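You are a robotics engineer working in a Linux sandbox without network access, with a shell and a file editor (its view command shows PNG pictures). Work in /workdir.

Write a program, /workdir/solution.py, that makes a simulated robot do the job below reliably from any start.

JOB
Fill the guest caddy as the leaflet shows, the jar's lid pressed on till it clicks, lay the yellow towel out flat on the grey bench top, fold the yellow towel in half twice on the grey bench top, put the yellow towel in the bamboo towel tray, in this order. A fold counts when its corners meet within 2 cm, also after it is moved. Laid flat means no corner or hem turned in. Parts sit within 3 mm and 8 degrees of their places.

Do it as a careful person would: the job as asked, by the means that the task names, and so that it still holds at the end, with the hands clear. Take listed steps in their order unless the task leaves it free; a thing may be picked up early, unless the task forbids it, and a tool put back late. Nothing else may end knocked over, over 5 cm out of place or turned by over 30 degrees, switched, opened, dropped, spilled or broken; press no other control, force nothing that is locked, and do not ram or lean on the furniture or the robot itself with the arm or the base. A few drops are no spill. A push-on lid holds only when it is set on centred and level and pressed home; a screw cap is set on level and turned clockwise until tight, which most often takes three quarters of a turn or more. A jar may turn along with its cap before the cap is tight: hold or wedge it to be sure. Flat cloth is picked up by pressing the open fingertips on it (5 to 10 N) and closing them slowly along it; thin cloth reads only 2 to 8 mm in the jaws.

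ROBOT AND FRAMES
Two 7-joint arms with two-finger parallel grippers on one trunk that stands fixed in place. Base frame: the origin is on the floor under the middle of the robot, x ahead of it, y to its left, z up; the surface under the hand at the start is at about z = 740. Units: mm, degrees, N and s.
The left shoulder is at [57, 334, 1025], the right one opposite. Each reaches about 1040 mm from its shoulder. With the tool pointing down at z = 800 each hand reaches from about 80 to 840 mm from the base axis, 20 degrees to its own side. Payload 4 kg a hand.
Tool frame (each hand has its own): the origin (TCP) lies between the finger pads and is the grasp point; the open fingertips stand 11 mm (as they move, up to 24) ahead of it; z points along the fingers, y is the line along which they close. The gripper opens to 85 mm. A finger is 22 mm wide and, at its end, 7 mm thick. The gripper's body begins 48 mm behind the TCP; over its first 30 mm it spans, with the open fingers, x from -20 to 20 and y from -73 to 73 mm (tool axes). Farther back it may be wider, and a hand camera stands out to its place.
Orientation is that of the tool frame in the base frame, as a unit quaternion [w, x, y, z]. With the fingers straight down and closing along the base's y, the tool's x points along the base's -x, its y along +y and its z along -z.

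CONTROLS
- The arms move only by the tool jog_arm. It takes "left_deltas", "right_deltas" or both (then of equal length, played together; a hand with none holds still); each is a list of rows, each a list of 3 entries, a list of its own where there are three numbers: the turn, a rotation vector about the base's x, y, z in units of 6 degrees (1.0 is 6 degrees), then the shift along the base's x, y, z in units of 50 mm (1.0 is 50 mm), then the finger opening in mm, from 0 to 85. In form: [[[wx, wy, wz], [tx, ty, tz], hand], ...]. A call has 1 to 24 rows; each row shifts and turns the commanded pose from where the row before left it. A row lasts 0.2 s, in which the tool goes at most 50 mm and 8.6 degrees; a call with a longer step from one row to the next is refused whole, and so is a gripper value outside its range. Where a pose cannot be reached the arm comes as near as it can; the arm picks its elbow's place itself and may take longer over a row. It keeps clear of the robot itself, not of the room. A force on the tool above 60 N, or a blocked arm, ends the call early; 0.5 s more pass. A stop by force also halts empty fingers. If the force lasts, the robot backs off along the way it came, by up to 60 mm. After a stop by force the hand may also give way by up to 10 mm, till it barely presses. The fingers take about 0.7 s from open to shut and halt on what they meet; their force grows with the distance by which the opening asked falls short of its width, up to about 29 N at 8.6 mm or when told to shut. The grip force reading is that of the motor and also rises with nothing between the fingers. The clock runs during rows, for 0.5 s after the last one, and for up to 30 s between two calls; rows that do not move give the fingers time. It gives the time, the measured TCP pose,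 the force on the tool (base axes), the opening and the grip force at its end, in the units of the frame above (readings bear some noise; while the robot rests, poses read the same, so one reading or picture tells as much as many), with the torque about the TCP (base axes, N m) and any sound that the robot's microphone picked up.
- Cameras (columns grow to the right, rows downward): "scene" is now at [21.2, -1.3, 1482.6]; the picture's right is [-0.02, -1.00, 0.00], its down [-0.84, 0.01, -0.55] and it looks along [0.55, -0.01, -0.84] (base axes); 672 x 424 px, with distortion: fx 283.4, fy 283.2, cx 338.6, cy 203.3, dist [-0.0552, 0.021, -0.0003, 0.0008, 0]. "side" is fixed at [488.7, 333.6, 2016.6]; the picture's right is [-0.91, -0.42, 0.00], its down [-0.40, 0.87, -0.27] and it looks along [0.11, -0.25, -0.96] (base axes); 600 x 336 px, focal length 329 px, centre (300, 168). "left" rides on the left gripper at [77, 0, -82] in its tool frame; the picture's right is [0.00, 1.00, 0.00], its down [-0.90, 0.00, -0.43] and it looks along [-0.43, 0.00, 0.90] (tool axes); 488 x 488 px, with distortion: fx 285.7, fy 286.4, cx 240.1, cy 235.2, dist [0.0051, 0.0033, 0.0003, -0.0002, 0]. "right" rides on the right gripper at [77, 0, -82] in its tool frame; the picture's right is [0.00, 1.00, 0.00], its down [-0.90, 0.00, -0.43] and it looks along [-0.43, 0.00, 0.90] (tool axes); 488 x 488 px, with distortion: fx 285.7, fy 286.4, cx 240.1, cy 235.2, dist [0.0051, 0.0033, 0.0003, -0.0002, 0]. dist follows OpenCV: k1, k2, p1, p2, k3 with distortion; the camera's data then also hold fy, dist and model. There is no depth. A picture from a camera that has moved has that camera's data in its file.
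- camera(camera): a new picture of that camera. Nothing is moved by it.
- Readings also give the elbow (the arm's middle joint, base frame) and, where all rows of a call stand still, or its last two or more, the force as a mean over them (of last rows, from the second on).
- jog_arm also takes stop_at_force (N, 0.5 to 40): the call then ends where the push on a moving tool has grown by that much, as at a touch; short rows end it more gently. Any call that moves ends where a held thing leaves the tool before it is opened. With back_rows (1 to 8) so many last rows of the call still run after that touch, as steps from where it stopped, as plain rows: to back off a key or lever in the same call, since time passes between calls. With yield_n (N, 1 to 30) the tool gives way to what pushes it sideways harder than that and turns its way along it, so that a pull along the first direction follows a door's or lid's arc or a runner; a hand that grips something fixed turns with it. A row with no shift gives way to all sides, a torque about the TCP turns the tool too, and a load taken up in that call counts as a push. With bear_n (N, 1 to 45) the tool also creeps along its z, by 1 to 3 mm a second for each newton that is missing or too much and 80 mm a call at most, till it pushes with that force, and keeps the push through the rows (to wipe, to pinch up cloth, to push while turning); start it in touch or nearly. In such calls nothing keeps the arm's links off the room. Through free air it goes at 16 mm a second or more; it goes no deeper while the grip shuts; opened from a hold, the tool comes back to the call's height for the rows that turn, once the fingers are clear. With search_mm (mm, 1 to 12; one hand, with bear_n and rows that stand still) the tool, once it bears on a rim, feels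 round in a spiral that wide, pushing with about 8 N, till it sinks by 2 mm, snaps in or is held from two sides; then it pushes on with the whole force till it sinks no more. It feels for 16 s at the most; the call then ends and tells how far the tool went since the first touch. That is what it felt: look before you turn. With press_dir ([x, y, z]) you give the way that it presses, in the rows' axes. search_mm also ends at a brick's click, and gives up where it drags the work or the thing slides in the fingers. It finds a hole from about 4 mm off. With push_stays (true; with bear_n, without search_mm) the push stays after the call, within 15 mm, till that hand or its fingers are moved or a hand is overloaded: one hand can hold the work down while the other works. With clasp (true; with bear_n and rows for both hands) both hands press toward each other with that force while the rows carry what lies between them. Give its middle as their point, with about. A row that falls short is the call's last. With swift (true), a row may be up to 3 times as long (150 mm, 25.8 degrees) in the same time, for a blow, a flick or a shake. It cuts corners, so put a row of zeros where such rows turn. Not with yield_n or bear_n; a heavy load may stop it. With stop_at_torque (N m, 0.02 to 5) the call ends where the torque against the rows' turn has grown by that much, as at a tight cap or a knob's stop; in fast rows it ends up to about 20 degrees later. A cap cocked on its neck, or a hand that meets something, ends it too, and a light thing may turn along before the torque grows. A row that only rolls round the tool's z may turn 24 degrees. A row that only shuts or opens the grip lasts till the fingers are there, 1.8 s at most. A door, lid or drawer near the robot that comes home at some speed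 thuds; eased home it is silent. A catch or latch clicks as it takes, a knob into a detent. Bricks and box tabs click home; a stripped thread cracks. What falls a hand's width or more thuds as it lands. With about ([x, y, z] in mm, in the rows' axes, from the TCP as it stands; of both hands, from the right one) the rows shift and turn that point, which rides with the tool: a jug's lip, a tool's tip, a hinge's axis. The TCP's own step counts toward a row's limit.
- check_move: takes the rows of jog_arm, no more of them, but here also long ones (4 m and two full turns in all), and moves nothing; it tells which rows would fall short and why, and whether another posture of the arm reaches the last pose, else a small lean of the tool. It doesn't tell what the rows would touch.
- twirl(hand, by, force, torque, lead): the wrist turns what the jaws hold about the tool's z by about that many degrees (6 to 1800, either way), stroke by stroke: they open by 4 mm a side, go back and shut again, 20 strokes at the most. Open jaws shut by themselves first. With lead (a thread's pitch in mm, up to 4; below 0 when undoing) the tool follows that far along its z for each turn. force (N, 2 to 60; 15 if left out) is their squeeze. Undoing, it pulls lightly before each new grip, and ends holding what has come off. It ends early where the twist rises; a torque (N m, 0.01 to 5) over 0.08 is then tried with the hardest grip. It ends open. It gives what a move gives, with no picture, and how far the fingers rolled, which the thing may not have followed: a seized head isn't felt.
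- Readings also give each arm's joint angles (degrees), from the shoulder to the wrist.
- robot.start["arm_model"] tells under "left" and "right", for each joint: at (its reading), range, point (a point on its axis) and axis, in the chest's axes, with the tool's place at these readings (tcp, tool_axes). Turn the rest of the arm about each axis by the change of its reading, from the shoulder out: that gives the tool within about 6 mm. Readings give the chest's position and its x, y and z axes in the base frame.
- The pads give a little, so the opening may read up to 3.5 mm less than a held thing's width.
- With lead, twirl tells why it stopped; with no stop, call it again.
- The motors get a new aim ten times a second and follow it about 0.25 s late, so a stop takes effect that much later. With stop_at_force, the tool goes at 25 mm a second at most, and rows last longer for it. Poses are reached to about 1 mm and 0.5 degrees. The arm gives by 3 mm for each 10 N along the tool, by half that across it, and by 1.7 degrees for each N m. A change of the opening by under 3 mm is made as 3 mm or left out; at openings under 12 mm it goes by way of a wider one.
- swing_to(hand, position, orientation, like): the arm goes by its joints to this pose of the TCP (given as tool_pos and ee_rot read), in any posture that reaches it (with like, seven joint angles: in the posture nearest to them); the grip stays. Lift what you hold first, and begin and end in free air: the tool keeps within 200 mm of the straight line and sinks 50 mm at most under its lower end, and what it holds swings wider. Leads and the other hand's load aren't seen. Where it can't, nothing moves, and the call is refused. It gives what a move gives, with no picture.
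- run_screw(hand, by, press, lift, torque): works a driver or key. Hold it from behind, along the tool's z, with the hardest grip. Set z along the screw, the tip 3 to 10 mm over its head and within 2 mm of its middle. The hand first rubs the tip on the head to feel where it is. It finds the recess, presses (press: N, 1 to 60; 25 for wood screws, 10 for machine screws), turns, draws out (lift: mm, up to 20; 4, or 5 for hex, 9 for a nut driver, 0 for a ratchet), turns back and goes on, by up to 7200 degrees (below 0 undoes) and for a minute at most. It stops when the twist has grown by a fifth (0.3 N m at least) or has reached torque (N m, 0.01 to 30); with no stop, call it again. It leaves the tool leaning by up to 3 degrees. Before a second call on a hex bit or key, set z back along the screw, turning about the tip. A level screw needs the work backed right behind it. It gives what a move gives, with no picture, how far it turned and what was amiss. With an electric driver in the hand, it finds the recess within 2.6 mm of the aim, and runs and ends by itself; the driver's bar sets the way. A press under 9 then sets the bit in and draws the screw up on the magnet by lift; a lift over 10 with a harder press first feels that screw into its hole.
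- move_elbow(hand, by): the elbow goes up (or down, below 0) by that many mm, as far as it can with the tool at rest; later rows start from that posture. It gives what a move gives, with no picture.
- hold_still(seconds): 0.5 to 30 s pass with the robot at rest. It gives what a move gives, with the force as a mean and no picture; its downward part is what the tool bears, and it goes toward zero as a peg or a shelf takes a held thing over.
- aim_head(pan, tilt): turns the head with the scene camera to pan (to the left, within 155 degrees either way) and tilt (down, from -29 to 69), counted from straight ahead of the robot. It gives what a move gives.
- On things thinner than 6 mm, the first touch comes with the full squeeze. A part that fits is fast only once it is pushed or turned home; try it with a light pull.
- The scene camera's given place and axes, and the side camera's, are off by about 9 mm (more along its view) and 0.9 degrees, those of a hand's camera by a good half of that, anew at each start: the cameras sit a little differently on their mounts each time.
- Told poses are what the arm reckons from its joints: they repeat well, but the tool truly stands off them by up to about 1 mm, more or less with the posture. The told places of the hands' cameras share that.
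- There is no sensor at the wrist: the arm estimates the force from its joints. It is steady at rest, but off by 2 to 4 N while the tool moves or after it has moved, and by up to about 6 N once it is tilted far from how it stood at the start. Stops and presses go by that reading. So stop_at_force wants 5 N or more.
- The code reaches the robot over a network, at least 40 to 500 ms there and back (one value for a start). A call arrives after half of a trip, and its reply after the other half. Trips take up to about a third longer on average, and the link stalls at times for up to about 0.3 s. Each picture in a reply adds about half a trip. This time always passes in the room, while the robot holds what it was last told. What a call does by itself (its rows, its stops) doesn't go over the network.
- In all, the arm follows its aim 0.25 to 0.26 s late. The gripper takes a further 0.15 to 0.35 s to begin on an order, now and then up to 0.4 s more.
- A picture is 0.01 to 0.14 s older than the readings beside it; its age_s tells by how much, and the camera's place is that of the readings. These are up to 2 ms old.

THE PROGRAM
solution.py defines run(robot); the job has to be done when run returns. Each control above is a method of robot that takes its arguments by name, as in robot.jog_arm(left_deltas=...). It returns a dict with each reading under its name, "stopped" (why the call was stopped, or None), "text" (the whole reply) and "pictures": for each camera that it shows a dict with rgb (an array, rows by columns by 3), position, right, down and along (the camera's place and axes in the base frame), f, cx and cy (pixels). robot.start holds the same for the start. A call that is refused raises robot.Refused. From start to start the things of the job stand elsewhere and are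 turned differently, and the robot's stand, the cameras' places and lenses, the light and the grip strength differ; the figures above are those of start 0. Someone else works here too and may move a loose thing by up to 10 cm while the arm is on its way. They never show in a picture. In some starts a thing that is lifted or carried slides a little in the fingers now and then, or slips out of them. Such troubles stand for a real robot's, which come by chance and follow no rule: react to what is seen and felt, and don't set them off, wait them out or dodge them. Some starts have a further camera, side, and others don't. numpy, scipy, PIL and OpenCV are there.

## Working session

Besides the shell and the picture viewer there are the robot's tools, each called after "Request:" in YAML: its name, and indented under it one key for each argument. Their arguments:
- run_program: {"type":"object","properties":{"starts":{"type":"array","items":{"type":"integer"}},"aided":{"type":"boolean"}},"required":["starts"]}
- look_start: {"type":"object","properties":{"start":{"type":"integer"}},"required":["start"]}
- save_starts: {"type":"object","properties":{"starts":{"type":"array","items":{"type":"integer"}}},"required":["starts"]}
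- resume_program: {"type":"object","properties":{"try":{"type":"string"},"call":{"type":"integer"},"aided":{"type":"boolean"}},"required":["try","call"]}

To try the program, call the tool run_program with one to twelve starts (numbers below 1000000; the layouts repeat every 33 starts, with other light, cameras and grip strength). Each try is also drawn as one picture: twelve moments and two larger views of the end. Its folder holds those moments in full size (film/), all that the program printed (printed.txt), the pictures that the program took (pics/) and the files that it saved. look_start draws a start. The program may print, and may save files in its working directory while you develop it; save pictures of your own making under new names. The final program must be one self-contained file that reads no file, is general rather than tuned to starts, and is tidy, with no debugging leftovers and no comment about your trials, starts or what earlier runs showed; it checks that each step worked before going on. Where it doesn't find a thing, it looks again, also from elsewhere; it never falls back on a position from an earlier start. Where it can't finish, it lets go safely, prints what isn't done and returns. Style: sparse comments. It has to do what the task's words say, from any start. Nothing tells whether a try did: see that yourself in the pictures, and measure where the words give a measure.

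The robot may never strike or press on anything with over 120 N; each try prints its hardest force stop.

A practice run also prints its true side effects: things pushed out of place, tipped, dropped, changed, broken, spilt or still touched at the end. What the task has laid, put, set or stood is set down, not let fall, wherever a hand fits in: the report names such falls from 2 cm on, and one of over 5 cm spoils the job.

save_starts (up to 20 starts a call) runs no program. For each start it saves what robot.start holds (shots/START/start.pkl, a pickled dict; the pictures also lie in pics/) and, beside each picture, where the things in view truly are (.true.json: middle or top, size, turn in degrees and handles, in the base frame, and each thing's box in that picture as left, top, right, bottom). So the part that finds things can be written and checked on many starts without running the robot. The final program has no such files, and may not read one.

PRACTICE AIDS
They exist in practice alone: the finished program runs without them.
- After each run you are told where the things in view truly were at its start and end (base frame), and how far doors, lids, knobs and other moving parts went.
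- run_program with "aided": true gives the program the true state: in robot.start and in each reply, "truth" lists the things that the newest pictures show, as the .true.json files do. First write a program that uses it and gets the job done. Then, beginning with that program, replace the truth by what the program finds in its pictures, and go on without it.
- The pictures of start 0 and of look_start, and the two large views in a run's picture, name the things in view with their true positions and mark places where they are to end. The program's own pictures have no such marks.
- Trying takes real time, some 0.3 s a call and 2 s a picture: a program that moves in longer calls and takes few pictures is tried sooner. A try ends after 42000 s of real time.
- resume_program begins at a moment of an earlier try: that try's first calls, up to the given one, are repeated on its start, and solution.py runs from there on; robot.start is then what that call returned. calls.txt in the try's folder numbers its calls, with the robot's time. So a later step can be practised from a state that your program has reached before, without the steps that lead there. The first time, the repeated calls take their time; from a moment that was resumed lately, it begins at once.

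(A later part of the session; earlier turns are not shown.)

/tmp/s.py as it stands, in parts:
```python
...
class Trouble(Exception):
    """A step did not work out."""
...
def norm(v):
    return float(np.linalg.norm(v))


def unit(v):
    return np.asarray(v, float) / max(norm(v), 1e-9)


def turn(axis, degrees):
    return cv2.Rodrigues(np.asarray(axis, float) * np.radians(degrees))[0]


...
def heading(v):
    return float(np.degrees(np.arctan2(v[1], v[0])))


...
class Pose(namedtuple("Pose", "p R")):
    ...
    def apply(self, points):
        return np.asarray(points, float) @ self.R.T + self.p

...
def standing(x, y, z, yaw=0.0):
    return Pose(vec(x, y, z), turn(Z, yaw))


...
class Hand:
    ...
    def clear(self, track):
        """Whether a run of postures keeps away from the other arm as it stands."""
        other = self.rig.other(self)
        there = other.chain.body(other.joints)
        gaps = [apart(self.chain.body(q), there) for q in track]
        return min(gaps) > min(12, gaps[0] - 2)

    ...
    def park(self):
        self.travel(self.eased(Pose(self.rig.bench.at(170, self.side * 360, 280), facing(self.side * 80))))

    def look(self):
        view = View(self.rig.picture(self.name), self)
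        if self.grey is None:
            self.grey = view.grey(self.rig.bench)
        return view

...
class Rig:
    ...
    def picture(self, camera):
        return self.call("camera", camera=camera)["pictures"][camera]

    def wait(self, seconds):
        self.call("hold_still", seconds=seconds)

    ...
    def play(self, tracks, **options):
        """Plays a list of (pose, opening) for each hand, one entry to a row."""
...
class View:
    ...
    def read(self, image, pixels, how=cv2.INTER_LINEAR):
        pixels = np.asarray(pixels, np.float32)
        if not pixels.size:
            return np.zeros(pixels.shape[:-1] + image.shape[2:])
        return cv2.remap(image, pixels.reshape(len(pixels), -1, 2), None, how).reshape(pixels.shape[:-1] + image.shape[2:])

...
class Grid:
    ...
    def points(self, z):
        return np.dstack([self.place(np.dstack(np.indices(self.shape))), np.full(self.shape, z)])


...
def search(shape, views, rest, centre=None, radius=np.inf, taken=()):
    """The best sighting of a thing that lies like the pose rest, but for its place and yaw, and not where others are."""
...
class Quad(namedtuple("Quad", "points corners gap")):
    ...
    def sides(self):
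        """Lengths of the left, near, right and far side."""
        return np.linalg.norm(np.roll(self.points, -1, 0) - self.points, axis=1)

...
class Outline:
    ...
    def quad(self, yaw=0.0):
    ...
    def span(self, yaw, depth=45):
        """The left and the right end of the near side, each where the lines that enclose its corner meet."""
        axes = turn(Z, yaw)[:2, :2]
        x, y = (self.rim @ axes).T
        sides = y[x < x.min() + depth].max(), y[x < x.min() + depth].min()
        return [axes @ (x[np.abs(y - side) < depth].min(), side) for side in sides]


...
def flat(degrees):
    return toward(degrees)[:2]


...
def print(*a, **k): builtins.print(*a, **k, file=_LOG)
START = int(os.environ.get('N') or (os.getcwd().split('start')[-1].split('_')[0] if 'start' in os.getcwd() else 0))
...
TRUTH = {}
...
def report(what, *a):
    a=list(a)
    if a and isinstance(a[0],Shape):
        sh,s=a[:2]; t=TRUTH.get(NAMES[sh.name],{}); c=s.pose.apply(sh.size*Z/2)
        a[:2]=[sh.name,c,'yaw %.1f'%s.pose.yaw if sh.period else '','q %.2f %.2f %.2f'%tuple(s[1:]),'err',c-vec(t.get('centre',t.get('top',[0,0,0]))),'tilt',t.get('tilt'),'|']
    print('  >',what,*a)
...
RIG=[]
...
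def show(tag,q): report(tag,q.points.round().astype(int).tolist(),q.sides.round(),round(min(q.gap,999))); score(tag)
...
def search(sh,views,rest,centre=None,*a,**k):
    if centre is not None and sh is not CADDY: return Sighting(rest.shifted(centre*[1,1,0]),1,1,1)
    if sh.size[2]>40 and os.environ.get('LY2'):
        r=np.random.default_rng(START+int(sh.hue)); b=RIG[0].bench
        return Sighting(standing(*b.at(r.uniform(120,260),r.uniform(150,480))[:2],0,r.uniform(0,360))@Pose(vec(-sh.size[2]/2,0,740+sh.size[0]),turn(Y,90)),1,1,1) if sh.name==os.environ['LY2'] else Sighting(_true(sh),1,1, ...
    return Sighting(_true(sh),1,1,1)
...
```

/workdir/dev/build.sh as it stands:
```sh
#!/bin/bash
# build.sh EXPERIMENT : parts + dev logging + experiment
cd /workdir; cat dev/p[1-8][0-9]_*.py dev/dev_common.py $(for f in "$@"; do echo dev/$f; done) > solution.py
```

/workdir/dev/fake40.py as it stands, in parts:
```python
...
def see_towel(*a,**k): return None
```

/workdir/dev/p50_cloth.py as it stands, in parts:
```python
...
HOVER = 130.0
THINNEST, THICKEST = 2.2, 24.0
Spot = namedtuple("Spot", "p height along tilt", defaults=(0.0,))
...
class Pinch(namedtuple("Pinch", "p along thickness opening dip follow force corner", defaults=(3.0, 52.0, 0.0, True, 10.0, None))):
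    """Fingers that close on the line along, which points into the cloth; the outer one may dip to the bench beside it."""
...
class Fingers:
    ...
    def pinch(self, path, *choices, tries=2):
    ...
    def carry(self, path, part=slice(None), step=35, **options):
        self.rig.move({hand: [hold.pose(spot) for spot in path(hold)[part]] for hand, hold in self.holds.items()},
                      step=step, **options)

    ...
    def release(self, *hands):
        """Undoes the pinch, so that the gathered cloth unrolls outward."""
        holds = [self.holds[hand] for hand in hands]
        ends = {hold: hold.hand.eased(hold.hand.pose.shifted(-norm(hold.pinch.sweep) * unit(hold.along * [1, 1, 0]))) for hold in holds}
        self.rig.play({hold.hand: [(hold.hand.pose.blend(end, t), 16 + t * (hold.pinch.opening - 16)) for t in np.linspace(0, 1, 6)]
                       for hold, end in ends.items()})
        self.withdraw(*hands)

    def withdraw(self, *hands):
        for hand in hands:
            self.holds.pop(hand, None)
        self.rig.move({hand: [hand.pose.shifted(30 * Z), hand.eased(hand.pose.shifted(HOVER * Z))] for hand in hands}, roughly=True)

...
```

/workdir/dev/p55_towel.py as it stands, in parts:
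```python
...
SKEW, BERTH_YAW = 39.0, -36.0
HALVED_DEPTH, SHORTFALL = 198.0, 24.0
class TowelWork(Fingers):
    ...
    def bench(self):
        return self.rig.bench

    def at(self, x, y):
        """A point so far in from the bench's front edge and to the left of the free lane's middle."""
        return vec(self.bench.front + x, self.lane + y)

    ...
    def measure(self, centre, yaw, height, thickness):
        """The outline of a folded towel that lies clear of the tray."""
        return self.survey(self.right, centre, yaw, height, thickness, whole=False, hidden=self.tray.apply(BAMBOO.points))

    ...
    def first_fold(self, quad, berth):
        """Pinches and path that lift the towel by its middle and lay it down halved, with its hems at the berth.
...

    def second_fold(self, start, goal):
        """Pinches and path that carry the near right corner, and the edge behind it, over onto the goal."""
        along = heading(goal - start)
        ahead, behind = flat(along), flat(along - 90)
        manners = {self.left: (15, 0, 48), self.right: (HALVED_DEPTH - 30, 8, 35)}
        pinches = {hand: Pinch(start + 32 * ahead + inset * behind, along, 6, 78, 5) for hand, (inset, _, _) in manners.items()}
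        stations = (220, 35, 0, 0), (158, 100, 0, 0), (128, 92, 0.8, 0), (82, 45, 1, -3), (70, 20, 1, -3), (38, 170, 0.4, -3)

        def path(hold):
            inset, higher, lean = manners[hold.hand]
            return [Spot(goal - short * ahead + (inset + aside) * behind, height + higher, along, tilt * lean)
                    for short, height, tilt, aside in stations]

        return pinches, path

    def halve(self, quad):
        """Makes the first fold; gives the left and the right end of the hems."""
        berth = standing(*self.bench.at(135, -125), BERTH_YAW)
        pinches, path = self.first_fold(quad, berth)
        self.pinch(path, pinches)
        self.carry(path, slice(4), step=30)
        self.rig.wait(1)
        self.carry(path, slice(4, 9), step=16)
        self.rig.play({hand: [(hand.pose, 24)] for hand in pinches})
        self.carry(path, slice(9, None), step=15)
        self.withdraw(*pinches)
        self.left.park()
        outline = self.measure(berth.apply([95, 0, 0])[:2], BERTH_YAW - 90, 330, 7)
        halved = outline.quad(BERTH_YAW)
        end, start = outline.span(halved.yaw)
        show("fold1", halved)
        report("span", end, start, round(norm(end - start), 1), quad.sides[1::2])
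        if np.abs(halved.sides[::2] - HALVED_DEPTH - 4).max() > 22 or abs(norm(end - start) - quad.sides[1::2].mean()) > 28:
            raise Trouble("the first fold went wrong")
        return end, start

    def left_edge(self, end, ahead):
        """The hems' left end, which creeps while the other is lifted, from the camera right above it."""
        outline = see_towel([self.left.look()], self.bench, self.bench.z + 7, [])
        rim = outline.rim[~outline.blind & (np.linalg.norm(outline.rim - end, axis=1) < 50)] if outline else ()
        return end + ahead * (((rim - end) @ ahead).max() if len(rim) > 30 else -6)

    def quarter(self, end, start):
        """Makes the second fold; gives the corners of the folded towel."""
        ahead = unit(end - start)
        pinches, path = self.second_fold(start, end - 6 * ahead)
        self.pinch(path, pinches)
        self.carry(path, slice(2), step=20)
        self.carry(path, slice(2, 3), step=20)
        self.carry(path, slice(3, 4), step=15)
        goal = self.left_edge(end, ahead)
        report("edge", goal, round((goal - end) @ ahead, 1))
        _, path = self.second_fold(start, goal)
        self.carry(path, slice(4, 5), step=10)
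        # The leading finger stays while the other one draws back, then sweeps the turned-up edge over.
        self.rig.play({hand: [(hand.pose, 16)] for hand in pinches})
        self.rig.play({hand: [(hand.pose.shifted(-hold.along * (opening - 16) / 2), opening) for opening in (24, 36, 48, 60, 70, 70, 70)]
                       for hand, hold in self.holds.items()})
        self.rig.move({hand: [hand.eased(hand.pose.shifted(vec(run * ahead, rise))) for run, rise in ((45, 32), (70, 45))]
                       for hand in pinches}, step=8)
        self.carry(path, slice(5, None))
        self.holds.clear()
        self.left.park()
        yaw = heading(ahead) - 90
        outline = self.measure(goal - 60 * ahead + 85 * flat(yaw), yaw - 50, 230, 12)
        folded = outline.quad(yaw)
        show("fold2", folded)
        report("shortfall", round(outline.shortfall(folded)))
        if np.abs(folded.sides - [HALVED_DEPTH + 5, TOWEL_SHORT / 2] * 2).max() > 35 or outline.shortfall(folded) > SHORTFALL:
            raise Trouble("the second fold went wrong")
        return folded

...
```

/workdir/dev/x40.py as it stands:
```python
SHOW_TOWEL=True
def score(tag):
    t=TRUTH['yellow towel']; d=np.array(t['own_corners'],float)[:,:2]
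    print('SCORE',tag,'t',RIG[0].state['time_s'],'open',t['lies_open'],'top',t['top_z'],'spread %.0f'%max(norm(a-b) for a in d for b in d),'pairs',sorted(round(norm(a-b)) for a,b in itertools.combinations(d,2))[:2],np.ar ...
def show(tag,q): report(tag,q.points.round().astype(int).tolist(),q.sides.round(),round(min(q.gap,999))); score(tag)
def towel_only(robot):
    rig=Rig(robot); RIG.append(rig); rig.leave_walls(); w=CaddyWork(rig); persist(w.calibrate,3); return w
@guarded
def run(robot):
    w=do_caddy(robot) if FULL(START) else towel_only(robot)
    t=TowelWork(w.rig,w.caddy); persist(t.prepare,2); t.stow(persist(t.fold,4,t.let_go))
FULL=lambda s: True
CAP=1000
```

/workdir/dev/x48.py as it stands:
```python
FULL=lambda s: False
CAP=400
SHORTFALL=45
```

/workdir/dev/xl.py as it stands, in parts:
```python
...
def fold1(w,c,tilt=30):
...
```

```bash
cd /workdir; for r in 050 051 052 053; do for d in runs/${r}_*; do echo "== $d"; grep -E "SCORE|Trouble|Error|> goal|pinched" $d/log.txt | cut -c1-200; done; done; cat dev/x44.py | cut -c1-200; diff dev/x42.py dev/x45.py | cut -c1-220
```

```text
== runs/050_start11
SCORE flat t 141.6 open 1.0 top 753.0 spread 497 pairs [294, 295] [[685, -21, 745], [687, -315, 743], [289, -322, 743], [288, -27, 753]]
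  > pinched [6.0, 6.0]
  > goal [-4.3  9.   0. ] -1.8 277
SCORE fold1 t 202.9 open 0.52 top 779.0 spread 297 pairs [34, 38] [[435, -2, 743], [262, -244, 748], [295, -263, 749], [461, -24, 751]]
  > pinched [10.1, 6.7]
  > goal [-7.  -4.7  0. ] 3.1 190
SCORE fold2 t 255.2 open 0.29 top 803.0 spread 225 pairs [39, 107] [[307, -215, 743], [328, -182, 749], [511, -120, 743], [425, -226, 743]]
== runs/051_start11
SCORE flat t 132.1 open 1.0 top 753.0 spread 497 pairs [294, 295] [[685, -21, 745], [687, -315, 743], [289, -322, 743], [288, -27, 753]]
  > pinched [4.1, 4.3]
  > goal [-0.5 10.1  0. ] -0.5 297
SCORE fold1 t 182.6 open 0.49 top 775.0 spread 299 pairs [8, 30] [[440, -8, 743], [263, -248, 745], [271, -246, 749], [464, -26, 748]]
== runs/052_start11
SCORE flat t 132.1 open 1.0 top 753.0 spread 497 pairs [294, 295] [[685, -21, 745], [687, -315, 743], [289, -322, 743], [288, -27, 753]]
  > pinched [4.3, 6.7]
  > goal [-8.   3.5  0. ] 0.8 297
SCORE fold1 t 185.7 open 0.47 top 779.0 spread 298 pairs [12, 12] [[245, -23, 743], [249, -321, 745], [249, -309, 750], [248, -35, 752]]
  > pinched [8.9, 8.9]
  > goal [-16.8  -8.8   0. ] -4.0 149
SCORE fold2 t 249.5 open 0.27 top 797.0 spread 102 pairs [24, 85] [[236, -277, 743], [227, -255, 743], [317, -304, 743], [296, -204, 788]]
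== runs/053_start11
SCORE flat t 132.1 open 1.0 top 753.0 spread 497 pairs [294, 295] [[685, -21, 745], [687, -315, 743], [289, -322, 743], [288, -27, 753]]
  > pinched [6.5, 6.7]
  > goal [-31.   3.   0.] -0.8 292
SCORE fold0 t 181.1 open 0.51 top 766.0 spread 313 pairs [71, 76] [[581, -16, 756], [575, -312, 755], [504, -319, 743], [506, -26, 753]]
SCORE fold1 t 223.9 open 0.51 top 761.0 spread 311 pairs [54, 62] [[508, -62, 759], [328, -294, 760], [279, -272, 743], [452, -35, 752]]
@guarded
def run(robot):
    w=setup(robot); w.rig.picture('scene'); score('flat')
    q=Quad(np.array([[685,-21],[288,-27],[289,-322],[687,-315.]]),0,0)
    h=w.halve(q); show('fold1',h); c=own()
    if max(norm(c[0]-c[3]),norm(c[1]-c[2]))>22: return
    h=h._replace(points=h.points+[1,9])
    show('fold2',w.quarter(h,294))
CAP=1e9
2c2
< class V: short=3; H=45; e=0; final=14; press=0; under2=True; sag=0; tilt=0; truth=False; pics=False
---
> class V: e=11; final=16; short=3; sag=0; tilt=48; truth=False; pics=False; H=535; rot=0.7
14,34c14,18
<     return t if V.truth and norm(t-expected)<30 else c.p if c else expected
< def fold_under(w,pinches,home,berth,length,width,e,thick):
<     rig=w.rig; z=w.bench.z
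<     local={h:home.inverse().apply(vec(p.p,z)+p.sweep)[:2] for h,p in pinches.items()}
<     depth=np.mean([l[0] for l in local.values()]); free,half=length-depth,length/2; top=free-half
<     def at(frame,st): return lambda hold:[Spot(frame.apply([a+local[hold.hand][0]-depth,local[hold.hand][1],0])[:2],h,frame.yaw,t) for a,h,t in st]
<     lift=at(home,[(depth,70,0),(depth+30,0.55*free,0)])
<     lay=at(berth,[(-35,free+45,0),(-15,free,0),(half*1.38,top-14,0),(half+15,top-8,10),(half-0.34*top,0.94*top+thick,20)])
<     arc=[(half-(top-V.sag*np.sin(np.radians(2*a)))*np.cos(np.radians(a)),(top-V.sag*np.sin(np.radians(2*a)))*np.sin(np.radians(a))+thick,t) for a,t in ((55,V.tilt*.7),(35,V.tilt))]+[(depth+V.short,V.final+thick,V.tilt)
<     w.pinch(lambda hold:lift(hold)+lay(hold)+at(berth,arc)(hold),pinches)
<     w.carry(lambda hold:lift(hold)+lay(hold),slice(3),step=30); rig.wait(1)
<     w.carry(lay,slice(1,3),step=20); w.carry(lay,slice(3,None),step=20)
<     seen={h:sight_corner(w,h,berth.apply([0,np.sign(l[1])*width/2,0])[:2],z+thick) for h,l in local.items()}
<     a,b=sorted(seen,key=lambda h:-local[h][1]); goal=frame_of(seen[a],seen[b],z)
<     report('goal',berth.inverse().apply(goal.p),round(goal.yaw-berth.yaw,1),round(norm(seen[a]-seen[b])))
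<     phi=-0.7*e/half; goal=goal@standing(0,e,0,np.degrees(phi))
<     w.carry(at(goal,arc),step=12); snap(w)
<     report('tilts',[round(float(np.degrees(np.arcsin(-hold.along[2])))) for hold in w.holds.values()])
<     rig.play({h:[(h.pose.shifted(-hold.along*(g/2-4)+h.pose.R[:,2]*(24-tip_ahead(g))),g) for g in (16,26,36,46,56,66,76,76,76)] for h,hold in w.holds.items()}); snap(w)
<     w.withdraw(*pinches)
<     return goal
---
>     return t if V.truth and norm(t-expected)<50 else c.p if c else expected
> def turn_over(w,ahead):
>     w.rig.play({hand: [(hand.pose.shifted(-hold.along * (opening / 2 - 6) + Z * max(0, hold.along[2] * (opening - 12))), opening)
>                        for opening in (24, 36, 48, 60, 70, 70, 70, 70)] for hand, hold in w.holds.items()}); snap(w)
>     w.rig.move({hand: [hand.eased(hand.pose.shifted(run * ahead + rise * Z)) for run, rise in ((45, 32), (70, 45))] for hand in w.holds}, step=8); snap(w)
36,50c20,44
<     berth=standing(*w.at(V.H,0),w.bench.z); home=frame_of(*quad.points[1:3],w.bench.z)
<     pinches={h:Pinch(quad.points[i]+31*flat(home.yaw)-11*h.side*flat(home.yaw+90),home.yaw) for h,i in ((w.left,1),(w.right,2))}
<     goal=fold_under(w,pinches,home,berth,quad.sides[::2].mean(),quad.sides[3],V.e,3)
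<     snap(w); w.left.park()
<     return w.survey(w.right,goal.apply([95,0,0])[:2],-90,330,7).quad(goal.yaw)
< _quarter=TowelWork.quarter
< def quarter(w,quad,width):
<     if not V.under2: return _quarter(w,quad,width)
<     start,end=quad.points[1:3]; along=heading(end-start); ahead,behind=flat(along),flat(along+90)
<     home=standing(*start+HALVED_DEPTH/2*behind,w.bench.z,along); berth=standing(*w.at(V.H,0),w.bench.z)
<     pinches={h:Pinch(start+32*ahead+i*behind,along,6,78,5) for h,i in ((w.right,15),(w.left,HALVED_DEPTH-30))}
<     goal=fold_under(w,pinches,home,berth,width,HALVED_DEPTH,0,9)
<     snap(w); w.left.park()
<     return w.survey(w.right,goal.apply([75,0,0])[:2],-90,230,12).quad(goal.yaw-90)
< TowelWork.halve,TowelWork.quarter=halve,quarter
---
>     print('CARRY'); rig=w.rig; z=w.bench.z
>     home=frame_of(quad.points[0],quad.points[3],z); berth=standing(V.H,w.lane,z); length,width=quad.sides[::2].mean(),quad.sides[3]
>     pinches={h:Pinch(home.apply([-31,h.side*(width/2-11),0])[:2],home.yaw+180) for h in rig.hands}
>     depth=53; half=length/2; top=half-depth
>     def at(frame,st): return lambda hold:[Spot(frame.apply([a,hold.hand.side*(width/2-11),0])[:2],h,frame.yaw+180,t) for a,h,t in st]
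>     def arc(a,t): r=top-V.sag*np.sin(np.radians(2*a)); return half-r*np.cos(np.radians(a)),r*np.sin(np.radians(a)),t
>     lift=at(home,[(-depth,70,0)]); over=at(berth,[(140,250,0),(half,top,0),arc(70,0),arc(48,0)])
>     down=[arc(40,V.tilt*.8),(depth+V.short+10,V.final+25,V.tilt),(depth+V.short,V.final,V.tilt)]; away=[(30,72,V.tilt),(5,85,V.tilt),(25,170,V.tilt*.4)]
>     w.pinch(lambda hold:lift(hold)+over(hold)+at(berth,down+away)(hold),pinches)
>     w.carry(lambda hold:lift(hold)+over(hold),slice(2),step=25); w.carry(over,slice(1,None),step=18)
>     seen=[sight_corner(w,h,berth.apply([0,h.side*width/2,0])[:2],z+3) for h in rig.hands]; hem=frame_of(*seen,z)
>     report('goal',berth.inverse().apply(hem.p),round(hem.yaw-berth.yaw,1),round(norm(seen[0]-seen[1])))
>     goal=hem@standing(0,V.e,0,-np.degrees(V.rot*V.e/half))
>     w.carry(at(goal,down),step=12); snap(w)
>     report('tilts',[round(float(np.degrees(np.arcsin(-hold.along[2])))) for hold in w.holds.values()])
>     turn_over(w,-hem.R[:,0]); w.carry(at(goal,away),slice(2,None)); w.holds.clear(); snap(w)
>     if not MOCK: rig.picture('right'); score('fold0')
>     end=standing(*w.bench.at(135,-125),BERTH_YAW)
>     frames=[Pose(hem.blend(end,t).p,hem.blend(end,r).R) for t,r in ((0.3,0),(0.6,0.1),(0.85,0.5),(1,1))]
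>     spot=lambda f,h:f.apply([28,h.side*(width/2-28),0])[:2]
>     path=lambda hold:[Spot(spot(f,hold.hand),11,f.yaw) for f in frames]
>     w.reach(path,{h:Pinch(spot(hem,h),hem.yaw,9,0) for h in rig.hands}); w.carry(path,step=12,bear_n=5,**PRESS); w.withdraw(*rig.hands)
>     w.left.park()
>     return w.survey(w.right,end.apply([95,0,0])[:2],BERTH_YAW-90,330,7).quad(BERTH_YAW)
> TowelWork.halve=halve
```

```bash
cd /workdir; cat > dev/m3.py <<'EOF'
import sys,glob,re,numpy as np
for run in sys.argv[1:]:
  for d in sorted(glob.glob(f'/workdir/runs/{run}_start*')):
    log=open(d+'/log.txt').read()
    if 'SCORE fold1' not in log: continue
    seg=log.split('SCORE flat')[1].split('SCORE fold1')[0]
    c3=np.array(eval(re.search(r'SCORE flat.*?(\[\[.*\]\])',log)[1]),float); c=c3[:,:2]
    f=np.array(eval(re.search(r'SCORE fold1.*?(\[\[.*\]\])',log)[1]),float)[:,:2]; ac=f[0]-f[1]; ac/=np.linalg.norm(ac); A=np.array([[ac[1],-ac[0]],ac])
    L0,R0,R1,L1=f@A.T
    rows=[l for l in seg.split('\n') if l.startswith('#')]; i=next(i for i,l in enumerate(rows) if 'hold' in l)
    def st(l):
        P=[np.array(re.search(rf' {h} \[(.*?)\]',l)[1].split(),float) for h in 'lr']; F=[np.array(x.split(),float) for x in re.findall(r'F\[(.*?)\]',l)]
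        u=(P[0]-P[1]); n=np.linalg.norm(u[:2]); u/=np.linalg.norm(u)
        return 'd%3.0f T%4.1f Fz%s o%s'%(n,(F[1]-F[0])@u/2,[x[2] for x in F] if 'bear' in l else '',','.join(re.findall(r' o([\d.]+)',l)))
    print(d[-3:],'L%+3.0f%+3.0f R%+3.0f%+3.0f'%(*(L1-L0),*(R1-R0)),'|',st(rows[i-2]).replace('np.float64',''),'|',st(rows[i]),'|',st(rows[i+1]),'w%.0f'%((np.linalg.norm(c[0]-c[1])+np.linalg.norm(c[2]-c[3]))/2), re.findall(r' [lr] \[(.*?)\]',rows[i-2])[0].split()[2],re.findall(r' [lr] \[(.*?)\]',rows[i-2])[1].split()[2])
EOF
python3 dev/m3.py 062 072
```

```text
198 L-11 +7 R -2 +5 | d264 T 1.4 Fz[(8.9), (9.6)] o8.3,8.3 | d279 T 2.0 Fz o3.5,3.5 | d275 T 0.6 Fz o3.5,3.5 w297 767.6 767.8
199 L-13 +6 R -5 +4 | d262 T 2.6 Fz[(10.1), (9.8)] o5.2,7.2 | d278 T 4.0 Fz o4.8,3.6 | d275 T 2.5 Fz o4.8,3.6 w296 767.4 767.4
201 L -9 +7 R -4 +4 | d260 T 1.8 Fz[(9.5), (9.3)] o6.8,7.1 | d277 T 6.5 Fz o3.6,3.6 | d274 T 3.7 Fz o3.6,3.6 w296 767.4 767.5
202 L -8+12 R-12+12 | d264 T-0.0 Fz[(9.7), (10.0)] o4.4,8.8 | d278 T 7.2 Fz o4.0,3.6 | d274 T 4.0 Fz o4.0,3.6 w296 767.4 767.5
204 L -9+12 R -5+14 | d262 T 1.7 Fz[(9.9), (9.9)] o7.1,6.8 | d276 T 7.2 Fz o3.6,3.6 | d273 T 4.2 Fz o3.6,3.6 w296 767.5 767.5
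205 L-16 +5 R -7 +4 | d262 T 2.5 Fz[(10.1), (10.6)] o7.6,6.8 | d278 T 6.7 Fz o3.6,3.6 | d275 T 3.0 Fz o3.6,3.2 w297 767. 767.4
210 L -9 +5 R -2 +6 | d264 T 3.0 Fz[(10.0), (10.2)] o7.6,7.1 | d280 T 6.6 Fz o3.6,3.6 | d276 T 4.6 Fz o3.6,3.6 w297 767. 767.4
214 L-15 +4 R -5 +5 | d264 T 1.7 Fz[(9.9), (9.8)] o6.8,7.5 | d282 T 3.3 Fz o3.5,3.5 | d278 T 1.5 Fz o3.5,3.5 w297 767.6 767.4
222 L-13 +7 R -6 +7 | d262 T 0.8 Fz[(11.4), (9.4)] o7.1,6.5 | d276 T 4.5 Fz o3.7,3.7 | d272 T 3.4 Fz o3.7,3.7 w297 767.5 767.1
231 L-14 +4 R -5 +2 | d262 T 3.6 Fz[(9.9), (9.6)] o6.5,6.0 | d282 T 2.8 Fz o3.6,5.3 | d276 T-0.3 Fz o3.6,4.8 w296 767.2 767.5
232 L -5+15 R-17+15 | d261 T 3.2 Fz[(10.1), (9.9)] o4.0,4.0 | d280 T 5.9 Fz o4.0,3.2 | d273 T 2.6 Fz o3.6,3.2 w296 767.3 766.9
233 L-12+13 R-16+13 | d260 T 2.9 Fz[(9.8), (9.3)] o4.4,7.6 | d280 T 2.9 Fz o4.0,3.6 | d274 T 0.8 Fz o4.0,3.6 w297 767.4 767.2
255 L-18 +5 R +2 +0 | d262 T 2.1 Fz[(10.3), (11.1)] o6.5,6.5 | d280 T 3.8 Fz o3.6,3.6 | d274 T 2.7 Fz o3.2,3.6 w297 766.9 767.5
256 L -8+11 R-15+10 | d259 T 4.2 Fz[(9.8), (8.9)] o7.2,6.8 | d277 T 5.5 Fz o3.0,3.4 | d272 T 3.0 Fz o3.0,3.4 w295 767. 767.3
258 L -9 +5 R -1 +4 | d262 T 3.6 Fz[(10.6), (10.2)] o8.4,7.6 | d283 T 4.5 Fz o3.4,3.4 | d277 T 1.8 Fz o3.4,3.4 w296 766.9 767.5
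261 L-27+17 R-32+18 | d259 T 2.9 Fz[(9.3), (10.1)] o6.8,6.0 | d275 T 3.4 Fz o3.6,5.2 | d271 T 2.5 Fz o3.6,3.6 w294 767.1 767.4
263 L-10+12 R-19 +7 | d262 T 0.5 Fz[(10.0), (8.5)] o7.2,8.0 | d278 T 3.3 Fz o3.5,3.5 | d272 T 3.7 Fz o3.5,3.5 w297 767.2 767.6
```

```bash
cd /workdir; cat > dev/m4.py <<'EOF'
import sys,glob,re,numpy as np
for run in sys.argv[1:]:
  for d in sorted(glob.glob(f'/workdir/runs/{run}_start*')):
    log=open(d+'/log.txt').read()
    if 'SCORE fold2' not in log: continue
    seg=log.split('SCORE fold1')[1].split('SCORE fold2')[0]
    g=lambda t:np.array(eval(re.search(rf'SCORE {t}.*?(\[\[.*\]\])',log)[1]),float)[[0,3,2,1],:2]
    f,s=g('fold1'),g('fold2'); ac=f[1]-f[2]; ac/=np.linalg.norm(ac); A=np.array([[ac[1],-ac[0]],ac])
    cams=[np.array(eval(m),float)[[0,3,2,1],:2] for m in re.findall(r"camera left \('(\[\[.*?\]\])'",seg)]
    q=np.array(eval(re.search(r'> fold1 (\[\[.*?\]\])',log)[1]),float)
    rows=[l for l in seg.split('\n') if l.startswith('#') and ' l [' in l and ' r [' in l]
    i=next(i for i,l in enumerate(rows) if float(re.findall(r' o([\d.]+)',l)[0])>12 and i>3)-1
    P=[np.array(re.search(rf' {h} \[(.*?)\]',rows[i])[1].split(),float)[:2] for h in 'lr']
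    pr=next(l for l in rows[i::-1] if 'bear_n' in l); P0=[np.array(re.search(rf' {h} \[(.*?)\]',pr)[1].split(),float)[:2] for h in 'lr']
    F=lambda v:'%+3.0f%+4.0f'%tuple(A@v)
    print(d[-3:],'vis',F(q[1]-f[1]),F(q[2]-f[2]),'| e',F(f[1]-f[0]),F(f[2]-f[3]),'| pinch-R1',F(P0[0]-f[2]),re.findall(r' o([\d.]+)',pr),'| slide',*[F(c[1]-f[1]) for c in cams[:1]],'>',F(s[1]-f[1]),F(s[0]-f[0]),'| hand-L1',F(P[0]-s[1]),'| R1-hand',F(s[2]-P[0]),'R0-hand',F(s[3]-P[0]))
EOF
python3 dev/m4.py 062 072 | sed "s/'//g"
```

```text
198 vis  -1  +1  -3  -4 | e -10  +7  -2  +5 | pinch-R1 +14 +59 [9.1, 8.8] | slide >  -3 -12  -2 -11 | hand-L1 +20 -41 | R1-hand -13 -17 R0-hand  -7 -57
199 vis  -1  +2  +1  -1 | e -13  +6  -5  +4 | pinch-R1 +20 +63 [8.0, 11.6] | slide >  +0  -6  -0  -5 | hand-L1 +17 -46 | R1-hand -14 +51 R0-hand -12 +22
201 vis  +1  +1  -1  -3 | e  -9  +7  -4  +4 | pinch-R1 +16 +61 [9.5, 10.0] | slide >  -3  -6  -3  -6 | hand-L1 +22 -48 | R1-hand -20 +51 R0-hand -16 -64
202 vis  -5  +1  -1  +0 | e  -8 +12 -12 +12 | pinch-R1 +15 +64 [11.6, 10.8] | slide >  -7  -7  -5  -8 | hand-L1 +21 -43 | R1-hand -19 +52 R0-hand  -5 +42
204 vis  -2  +2  +6  -9 | e  -9 +12  -5 +14 | pinch-R1 +21 +53 [12.8, 11.2] | slide >  -5  -8  -4  -7 | hand-L1 +24 -47 | R1-hand -20 +46 R0-hand -17 +31
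205 vis  +0  +1  -3  -4 | e -16  +5  -7  +4 | pinch-R1 +14 +59 [7.2, 7.9] | slide >  -6  -8  -6  -8 | hand-L1 +23 -45 | R1-hand  -5 +55 R0-hand  +1 +37
210 vis  -1  +2  -2  -6 | e  -9  +5  -2  +6 | pinch-R1 +16 +57 [8.4, 8.8] | slide >  +1  -2  +1  -3 | hand-L1 +16 -51 | R1-hand  -3 +60 R0-hand  -7 +38
214 vis  +1  -1  +2  -4 | e -14  +4  -5  +5 | pinch-R1  +5 +61 [10.5, 23.2] | slide >  -4 -14  -4 -13 | hand-L1 +11 -42 | R1-hand  -8 +53 R0-hand  -1 +37
222 vis  -1  -1  -1  -6 | e -13  +7  -6  +7 | pinch-R1 +17 +57 [7.1, 8.5] | slide >  +1  -1  +1  -1 | hand-L1 +17 -53 | R1-hand -10 +55 R0-hand  -7 +36
231 vis  -3  +0  -3  -4 | e -14  +5  -5  +2 | pinch-R1 +10 +58 [8.8, 8.0] | slide  -2  -8 >  -2  -8  -1  -7 | hand-L1 +10 -48 | R1-hand -11 +48 R0-hand  -5 +30
232 vis  -4  -2  -2  -3 | e  -6 +14 -17 +14 | pinch-R1 +12 +46 [3.2, 7.6] | slide  -5 -10 >  -5 -10  -4  -9 | hand-L1 +13 -59 | R1-hand  -7 +34 R0-hand +139-127
255 vis  +1  -2  +2  -2 | e -17  +6  +2  +0 | pinch-R1 +15 +57 [8.3, 14.8] | slide  +0  +0 >  +0  +0  +0  +0 | hand-L1 +12 -59 | R1-hand -11 +56 R0-hand -17 +32
256 vis  +1  -1  +1  -0 | e  -8 +11 -15 +10 | pinch-R1 +15 +51 [7.2, 11.8] | slide  -3  -3 >  -3  -4  -2  -4 | hand-L1 +14 -64 | R1-hand -13 +48 R0-hand  +1 +40
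258 vis  -1  +2  -2  -4 | e  -9  +5  -1  +4 | pinch-R1 +13 +57 [11.0, 8.7] | slide  -2  -1 >  -2  -0  -1  +0 | hand-L1 +10 -59 | R1-hand -11 +58 R0-hand -17 +37
263 vis  -2  -1  -2 -13 | e -10 +11 -19  +6 | pinch-R1 +10 +44 [8.8, 14.1] | slide  +0  +1 >  +1  +3  +2  +4 | hand-L1  +6 -51 | R1-hand -11 +43 R0-hand -15 +30
```

```bash
cd /workdir; cp dev/p55_towel.py dev/old9_p55.py; python3 - <<'EOF'
s=open('dev/p55_towel.py').read()
a=s.index('    def second_fold(self, start, goal):'); b=s.index('    def halve(self, quad):')
s=s[:a]+'''    def second_fold(self, start, along, inset):
        """Pinches for the near right corner and the edge behind it, and their path for each goal of that corner."""
        ahead, behind = flat(along), flat(along - 90)
        manners = {self.left: (inset, 0, 48), self.right: (HALVED_DEPTH - 30, 8, 35)}
        pinches = {hand: Pinch(start + 32 * ahead + depth * behind, along, 6, 78, 5) for hand, (depth, _, _) in manners.items()}
        stations = (220, 35, 0), (158, 100, 0), (128, 92, 0), (118, 86, 0.8), (80, 45, 1), (67, 20, 1), (35, 170, 0.4)

        def path(goal, hold):
            depth, higher, lean = manners[hold.hand]
            return [Spot(goal - short * ahead + depth * behind, height + higher, along, tilt * lean) for short, height, tilt in stations]

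        return pinches, lambda goal: functools.partial(path, goal)

'''+s[b:]
a=s.index('    def left_edge(self, end, ahead):'); b=s.index('        # The leading finger stays while')
s=s[:a]+'''    def left_end(self, end, along):
        """The hems' left end, which creeps while the other one is lifted, from the camera above it."""
        outline = see_towel([self.left.look()], self.bench, self.bench.z + 6, [])
        near = np.linalg.norm(outline.rim - end, axis=1) < 45 if outline else np.zeros(0, bool)
        if near.sum() < 40 or outline.blind[near].mean() > 0.3:
            return end - 5 * flat(along)
        axes = turn(Z, along)[:2, :2]
        return axes @ (outline.rim[near & ~outline.blind] @ axes).max(0)

    def quarter(self, end, start):
        """Makes the second fold; gives the corners of the folded towel."""
        along, ahead = heading(end - start), unit(end - start)
        for inset in (23, 38):
            pinches, path_to = self.second_fold(start, along, inset)
            self.pinch(path_to(end), pinches)
            if self.left.opening > TWO_LAYERS:
                break
            self.release(*pinches)
        else:
            raise Trouble("the pinch caught only the upper leaf")
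        self.carry(path_to(end - 5 * ahead), slice(3), step=20)
        goal = self.left_end(end, along)
        report("edge", goal, (goal - end) @ turn(Z, along - 90)[:2, :2])
        path = path_to(goal)
        self.carry(path, slice(3, 5), step=15)
        self.carry(path, slice(5, 6), step=10)
'''+s[b:]
s=s.replace('''        self.carry(path, slice(5, None))
        self.holds.clear()''','''        self.carry(path, slice(6, None))
        self.holds.clear()''').replace("        yaw = heading(ahead) - 90\n        outline = self.measure(goal","        yaw = along - 90\n        outline = self.measure(goal")
open('dev/p55_towel.py','w').write(s)
s=open('dev/p50_cloth.py').read()
s=s.replace('THINNEST, THICKEST = 2.2, 24.0','THINNEST, TWO_LAYERS, THICKEST = 2.2, 5.0, 24.0')
open('dev/p50_cloth.py','w').write(s)
EOF
cat > dev/x50.py <<'EOF'
MOCK='V' in os.environ
def offsets(tag,cams=('scene',)):
    for c in cams: RIG[0].picture(c)
    if MOCK: return (3,-10) if tag.endswith('0') else (19,-30) if tag.endswith('1') else (11,-10)
    f=np.array(TRUTH['yellow towel']['own_corners'],float)[IX]; ac=unit((f[0]-f[3])*[1,1,0]); A=np.array([[ac[1],-ac[0],0],ac,Z]); l,r=A@(f[1]-f[0]),A@(f[2]-f[3])
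    print('OFFS',tag,'L%+3.0f%+3.0f%+3.0f R%+3.0f%+3.0f%+3.0f'%(*l,*r),'w',round(norm(f[0]-f[3])),round(norm(f[1]-f[2])),'top',TRUTH['yellow towel']['top_z'])
    return (l[1]+r[1])/2,min(l[0],r[0])
IX=[0,3,2,1]
def landing(w,berth,half,twist):
    stations = ((-25, 205, 65, 14), (-25, 175, 65, 14), (35, 160, 65, 6), (75, 140, 65, 0), (115, 85, 50, 0), (177, 14, 35, 0),
                (197, 22, 35, 0), (217, 60, 35, 0), (140,130,50,0),(50,215,65,8))
    return lambda hold:[Spot(berth.apply([ahead,0,0])[:2]+hold.hand.side*half*flat(berth.yaw+lag+90),height,berth.yaw+lag+twist,tilt) for ahead,height,tilt,lag in stations]
def halve(w,quad):
    if not MOCK:
        c=np.array(TRUTH['yellow towel']['own_corners'],float)[:,:2]; IX[:]=[int(np.linalg.norm(c-p,axis=1).argmin()) for p in quad.points]
    berth = standing(*w.bench.at(135, -125), BERTH_YAW); rig=w.rig
    pinches,path=w.first_fold(quad,berth); width=norm(quad.points[:2].mean(0)-quad.points[2:].mean(0))
    slack=3 if START%2 else 1.5; twist=0
    land=landing(w,berth,width/2-13-slack,twist)
    def whole(hold):
        a,b,c=path(hold)[:3]; return [a,b,c._replace(p=c.p-hold.hand.side*slack*flat(c.along+90))]+land(hold)[:8]
    w.pinch(whole,pinches); w.carry(whole,slice(4),step=30)
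    for k in range(4):
        rig.wait(1); offsets('hang%d'%k,('scene',))
        w.carry(land,slice(1,4),step=16); offsets('touch%d'%k); w.carry(land,slice(4,6),step=16)
        e,a=offsets('slack %.1f twist %d laid%d'%(slack,twist,k),('left','right','scene'))
        if k==3 or (8.5<=e<=15.5 and a>-24): break
        if e<8.5: twist-=18
        elif twist: twist+=9
        else: slack-=3
        old,land=land,landing(w,berth,width/2-13-slack,twist)
        w.carry(lambda hold:[old(hold)[8],land(hold)[9],land(hold)[0]],step=30)
    rig.play({hand: [(hand.pose, 24)] for hand in pinches}); offsets('open')
    w.carry(land,slice(6,8),step=15); w.withdraw(*pinches); w.left.park()
    outline = w.measure(berth.apply([95, 0, 0])[:2], BERTH_YAW - 90, 330, 7); offsets('free',())
    halved = outline.quad(BERTH_YAW); end, start = outline.span(halved.yaw)
    show("fold1", halved); report("span", end, start, round(norm(end - start), 1), quad.sides[1::2])
    if np.abs(halved.sides[::2] - HALVED_DEPTH - 4).max() > 35: raise Trouble("the first fold went wrong")
    return end,start
TowelWork.halve=halve
CAP=450
EOF
cat dev/fake40.py | cut -c1-200; cat dev/mockall.sh; cat dev/mock.py | cut -c1-160 | head -70
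```

```text
def _true(sh):
    t=TRUTH[NAMES[sh.name]]; return standing(*t['centre'][:2],t['foot_top_z'][0],t['yaw'] if sh.period else 0)
LYING={int(k):v for k,v in [a.split(':') for a in os.environ.get('LY','').split()]}
def search(sh,views,rest,centre=None,*a,**k):
    if centre is not None and sh is not CADDY: return Sighting(rest.shifted(centre*[1,1,0]),1,1,1)
    if sh.size[2]>40 and os.environ.get('LY2'):
        r=np.random.default_rng(START+int(sh.hue)); b=RIG[0].bench
        return Sighting(standing(*b.at(r.uniform(120,260),r.uniform(150,480))[:2],0,r.uniform(0,360))@Pose(vec(-sh.size[2]/2,0,740+sh.size[0]),turn(Y,90)),1,1,1) if sh.name==os.environ['LY2'] else Sig
    return Sighting(_true(sh),1,1,1)
def fit(sh,pose,*a,**k): return Sighting(pose,1,1,1)
def find_bench(*v):
    b=TRUTH['grey bench top']['top']; return Bench(b[0]-390,b[1]+570,740.)
_sg=Hand.set_grip
def _set(h,o):
    _sg(h,o)
    if o==0: h.rig.state['left_opening']=W[0]
Hand.set_grip=_set
CaddyWork.holding=lambda s,g: True
CaddyWork.clicked=lambda s: s.hand.pose.p[2]<830 or getattr(s,'_c',0) 
_pl=CaddyWork.press_lid
def _pl2(s): s._c=0; CaddyWork.clicked=lambda s: True; _pl(s)
CaddyWork.press_lid=_pl2
_plan=CaddyWork.choose; W=[0]
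def _p(s,part):
    t=_plan(s,part); W[0]=t.grip.width; return t
CaddyWork.choose=_p
SHOW_TOWEL=False
_n=[0]; B=[]
def _poly(pts):
    pts=np.array(pts,float); rim=np.vstack([np.linspace(a,b,200)[:-1] for a,b in zip(pts,np.roll(pts,-1,0))]); return Outline(rim,np.zeros(len(rim)),Grid(0,900,-700,700,3),np.zeros((301,467)))
_s8=search
def search(shape,views,*a,**k): return Sighting(standing(*views[0].hand.rig.bench.at(420,-440)),1,1,1) if shape is BAMBOO else _s8(shape,views,*a,**k)
def fit(shape,pose,*a,**k): return Sighting(pose,1,1,1)
def _survey(w,hand,centre,yaw,height,thickness=3,whole=True,hidden=None):
    w.glance(hand,centre,yaw,height); i=_n[0]; _n[0]+=1; at=w.at
    rect=lambda x0,x1,y0,y1:_poly([at(x1,y1),at(x0,y1),at(x0,y0),at(x1,y0)])
    if i==0:
        c=vec(TRUTH['yellow towel']['own_corners'][2][:2]); return _poly([c,c+100*flat(15),c+[220,120],c+[150,200],c+[60,190],c+100*flat(105)])
    if i==1:
        A=w.holds[w.right].place; h=heading(centre-A); t=A+455*flat(h); return _poly([A,t+110*flat(h-135),t,t+110*flat(h+135)])
    if i==2: return _poly([at(70,235),at(70,-255),at(305,235-176)])
    if i==3: return rect(110,490,-147,147)
    if i==4: return rect(35,415,-147,147) 
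    if i==5: return _poly([at(532,110),at(495,147),at(140,147),at(140,-147),at(532,-147)])
    if i==6: return rect(35,427,-147,147) if START%2 else rect(140,532,-147,147)
    P=standing(*w.bench.at(135,-125),BERTH_YAW); rr=lambda x0,x1,y0,y1:_poly(P.apply([(x1,y1,0),(x0,y1,0),(x0,y0,0),(x1,y0,0)])[:,:2])
    if i==7: return rr(0,200,-153,153)
    if i==8: return rr(0,205,-10,150)
    x,y=w.tray.apply([-270*(i==9),0,0])[:2]-at(0,0)
    return rect(x-102,x+102,y-80,y+80)
TowelWork.survey=_survey

def see_towel(*a,**k): return None
#!/bin/bash
# mockall.sh FAKE [starts] : plans of all layouts with the kinematic mock
cd /workdir; cat solution.py dev/$1 > /tmp/s.py; shift
one(){ V=0 N=$1 python3 dev/mock.py $1 /tmp/s.py > /tmp/mock_$1.txt 2>&1; }; export -f one
echo ${@:-$(seq 0 32)} | tr ' ' '\n' | OMP_NUM_THREADS=1 xargs -P2 -I{} bash -c 'one {}'
import pickle,json,glob,sys,time
class Mock:
    class Refused(Exception): pass
    def __init__(s,i,ns):
        s.ns=ns; s.start=pickle.load(open(f'/workdir/shots/{i}/start.pkl','rb')); T={}
        for f in glob.glob(f'/workdir/shots/{i}/pics/*.true.json'):
            for t in json.load(open(f))['things']: T[t['name']]=t
        s.start['truth']=list(T.values()); np=ns['np']
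        s.st={k:v for k,v in s.start.items() if k not in('arm_model','pictures')}
        s.ch={h:ns['Chain'](s.start['arm_model'][h],np.array(s.start['chest position'])) for h in('left','right')}
        s.q={h:np.array(s.start['arm_model'][h]['at']) for h in s.ch}
    def rep(s):
        for h in s.ch:
            p=s.ch[h].forward(s.q[h])[0]; x,y,z,w=s.ns['Rotation'].from_matrix(p.R).as_quat()
            s.st.update({h+'_tool_pos':list(p.p),h+'_ee_rot':[w,x,y,z],h+'_joint angles':list(s.q[h])})
        s.st['text']=''; return dict(s.st,pictures={})
    def jog_arm(s,**k):
        np=s.ns['np']
        for h in s.ch:
            rows=k.get(h+'_deltas')
            if not rows: continue
            assert len(rows)<=24
            p=s.ch[h].forward(s.q[h])[0]; worst=99
            for w,t,g in rows:
                k3=3 if k.get('swift') else 1; assert np.linalg.norm(w)*6<=8.6*k3 and np.linalg.norm(t)<=1.0001*k3
                p=s.ns['Pose'](p.p+50*np.array(t),s.ns['turn'](w,6)@p.R)
                s.q[h],e=s.ch[h].settle(s.q[h],p,10); worst=min(worst,s.ch[h].margin(s.q[h]) if e<3 else -99)
            if worst<3: print('   !!!!! LIMIT',h,worst)
            s.st[h+'_opening']=max(g,3.5)
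        gap=s.ns['apart'](*[s.ch[h].body(s.q[h]) for h in s.ch])
        if gap<25: print('   !!!!! ARMS',round(gap))
        return s.rep()
    def swing_to(s,hand,position,orientation,like):
        s.q[hand]=s.ns['np'].array(like); return s.rep()
    def hold_still(s,seconds): return s.rep()
    def camera(s,camera): return {'pictures':{camera:s.start['pictures'][camera]},'stopped':None,'text':''}
if __name__=='__main__':
    ns={}; exec(compile(open(sys.argv[2] if len(sys.argv)>2 else '/workdir/solution.py').read(),'solution.py','exec'),ns)
    t=time.time(); ns['run'](Mock(int(sys.argv[1]),ns)); print(time.time()-t)
```

```bash
cd /workdir; sed -i "s/max(g,3.5)/max(g,6.5)/" dev/mock.py; dev/build.sh x8.py x40.py x48.py x50.py; time dev/mockall.sh fake40.py 3 7 16 17 24 32; grep -E "LIMIT|ARMS|Error|Trouble" /tmp/mock_{3,7,16,17,24,32}.txt | cut -c1-200 | head -20; grep -h "> plan" /tmp/mock_{3,16,32}.txt | cut -c1-120 | tail -22
```

```text
  > plan 1.8 [('right', -90, 0, 72, array([ 469.1, -188.6]))]
  > plan 1.5 [('right', 90, 0, 66, array([ 437., -500.]))]
  > plan 2.1 [('right', 90, 0, 36, array([ 585. , -299.8]))]
  > plan 0.2 [('left', 90, 0, 36, array([ 408.1, -127.5]))]
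  > plan 1.9 [('right', -90, 0, 52.0, array([ 537.6, -218.6]))]
  > plan 3.7 [('right', -90, 0, 0, array([ 394. , -382.3])), ('left', 90, -16, 0, array([ 394. , -136.4]))]
  > plan 1.1 [('right', -90, 0, 0, array([ 651. , -382.3])), ('left', 90, 0, 0, array([ 651. , -136.4]))]
  > plan 2.6 [('right', -90, 0, 52.0, array([ 431. , -395.4])), ('left', 90, -16, 52.0, array([ 431. , -123.4]))]
  > plan 1.7 [('right', -90, 0, 56, array([ 596. , -391.4])), ('left', 90, 0, 56, array([ 596. , -127.4]))]
  > plan 6.3 [('right', 90, 0, 78, array([ 459.8, -431.6])), ('left', -90, 16, 78, array([ 342.5, -346.4]))]
  > plan 0.0 [('right', -90, 0, 72, array([ 519.1, -238.6]))]
  > plan 0.0 [('right', 90, 0, 66, array([ 487., -550.]))]
  > plan 3.1 [('right', 90, 0, 36, array([527. , -76.8]))]
  > plan 2.2 [('left', 90, 0, 36, array([358.1,  72.4]))]
  > plan 2.9 [('right', -90, 0, 52.0, array([487.6, -31.1]))]
  > plan 2.6 [('right', -90, 0, 0, array([ 344. , -194.8])), ('left', -90, 0, 0, array([344. ,  51.1]))]
  > plan 1.5 [('right', -90, 0, 0, array([ 601. , -194.8])), ('left', -90, 0, 0, array([601. ,  51.1]))]
  > plan 2.5 [('right', -90, 0, 52.0, array([ 381. , -207.9])), ('left', -90, 0, 52.0, array([381. ,  64.1]))]
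  > plan 1.6 [('right', 90, 0, 56, array([ 546. , -203.9])), ('left', -90, 0, 56, array([546. ,  60.1]))]
  > plan 1.9 [('right', 90, 0, 78, array([ 409.8, -231.6])), ('left', -90, 0, 78, array([ 292.5, -146.4]))]
  > plan 0.4 [('right', -90, 0, 72, array([469.1, -38.6]))]
  > plan 1.5 [('right', 90, 0, 66, array([ 437., -350.]))]
real	1m36.432s
user	2m47.290s
sys	0m0.542s
```

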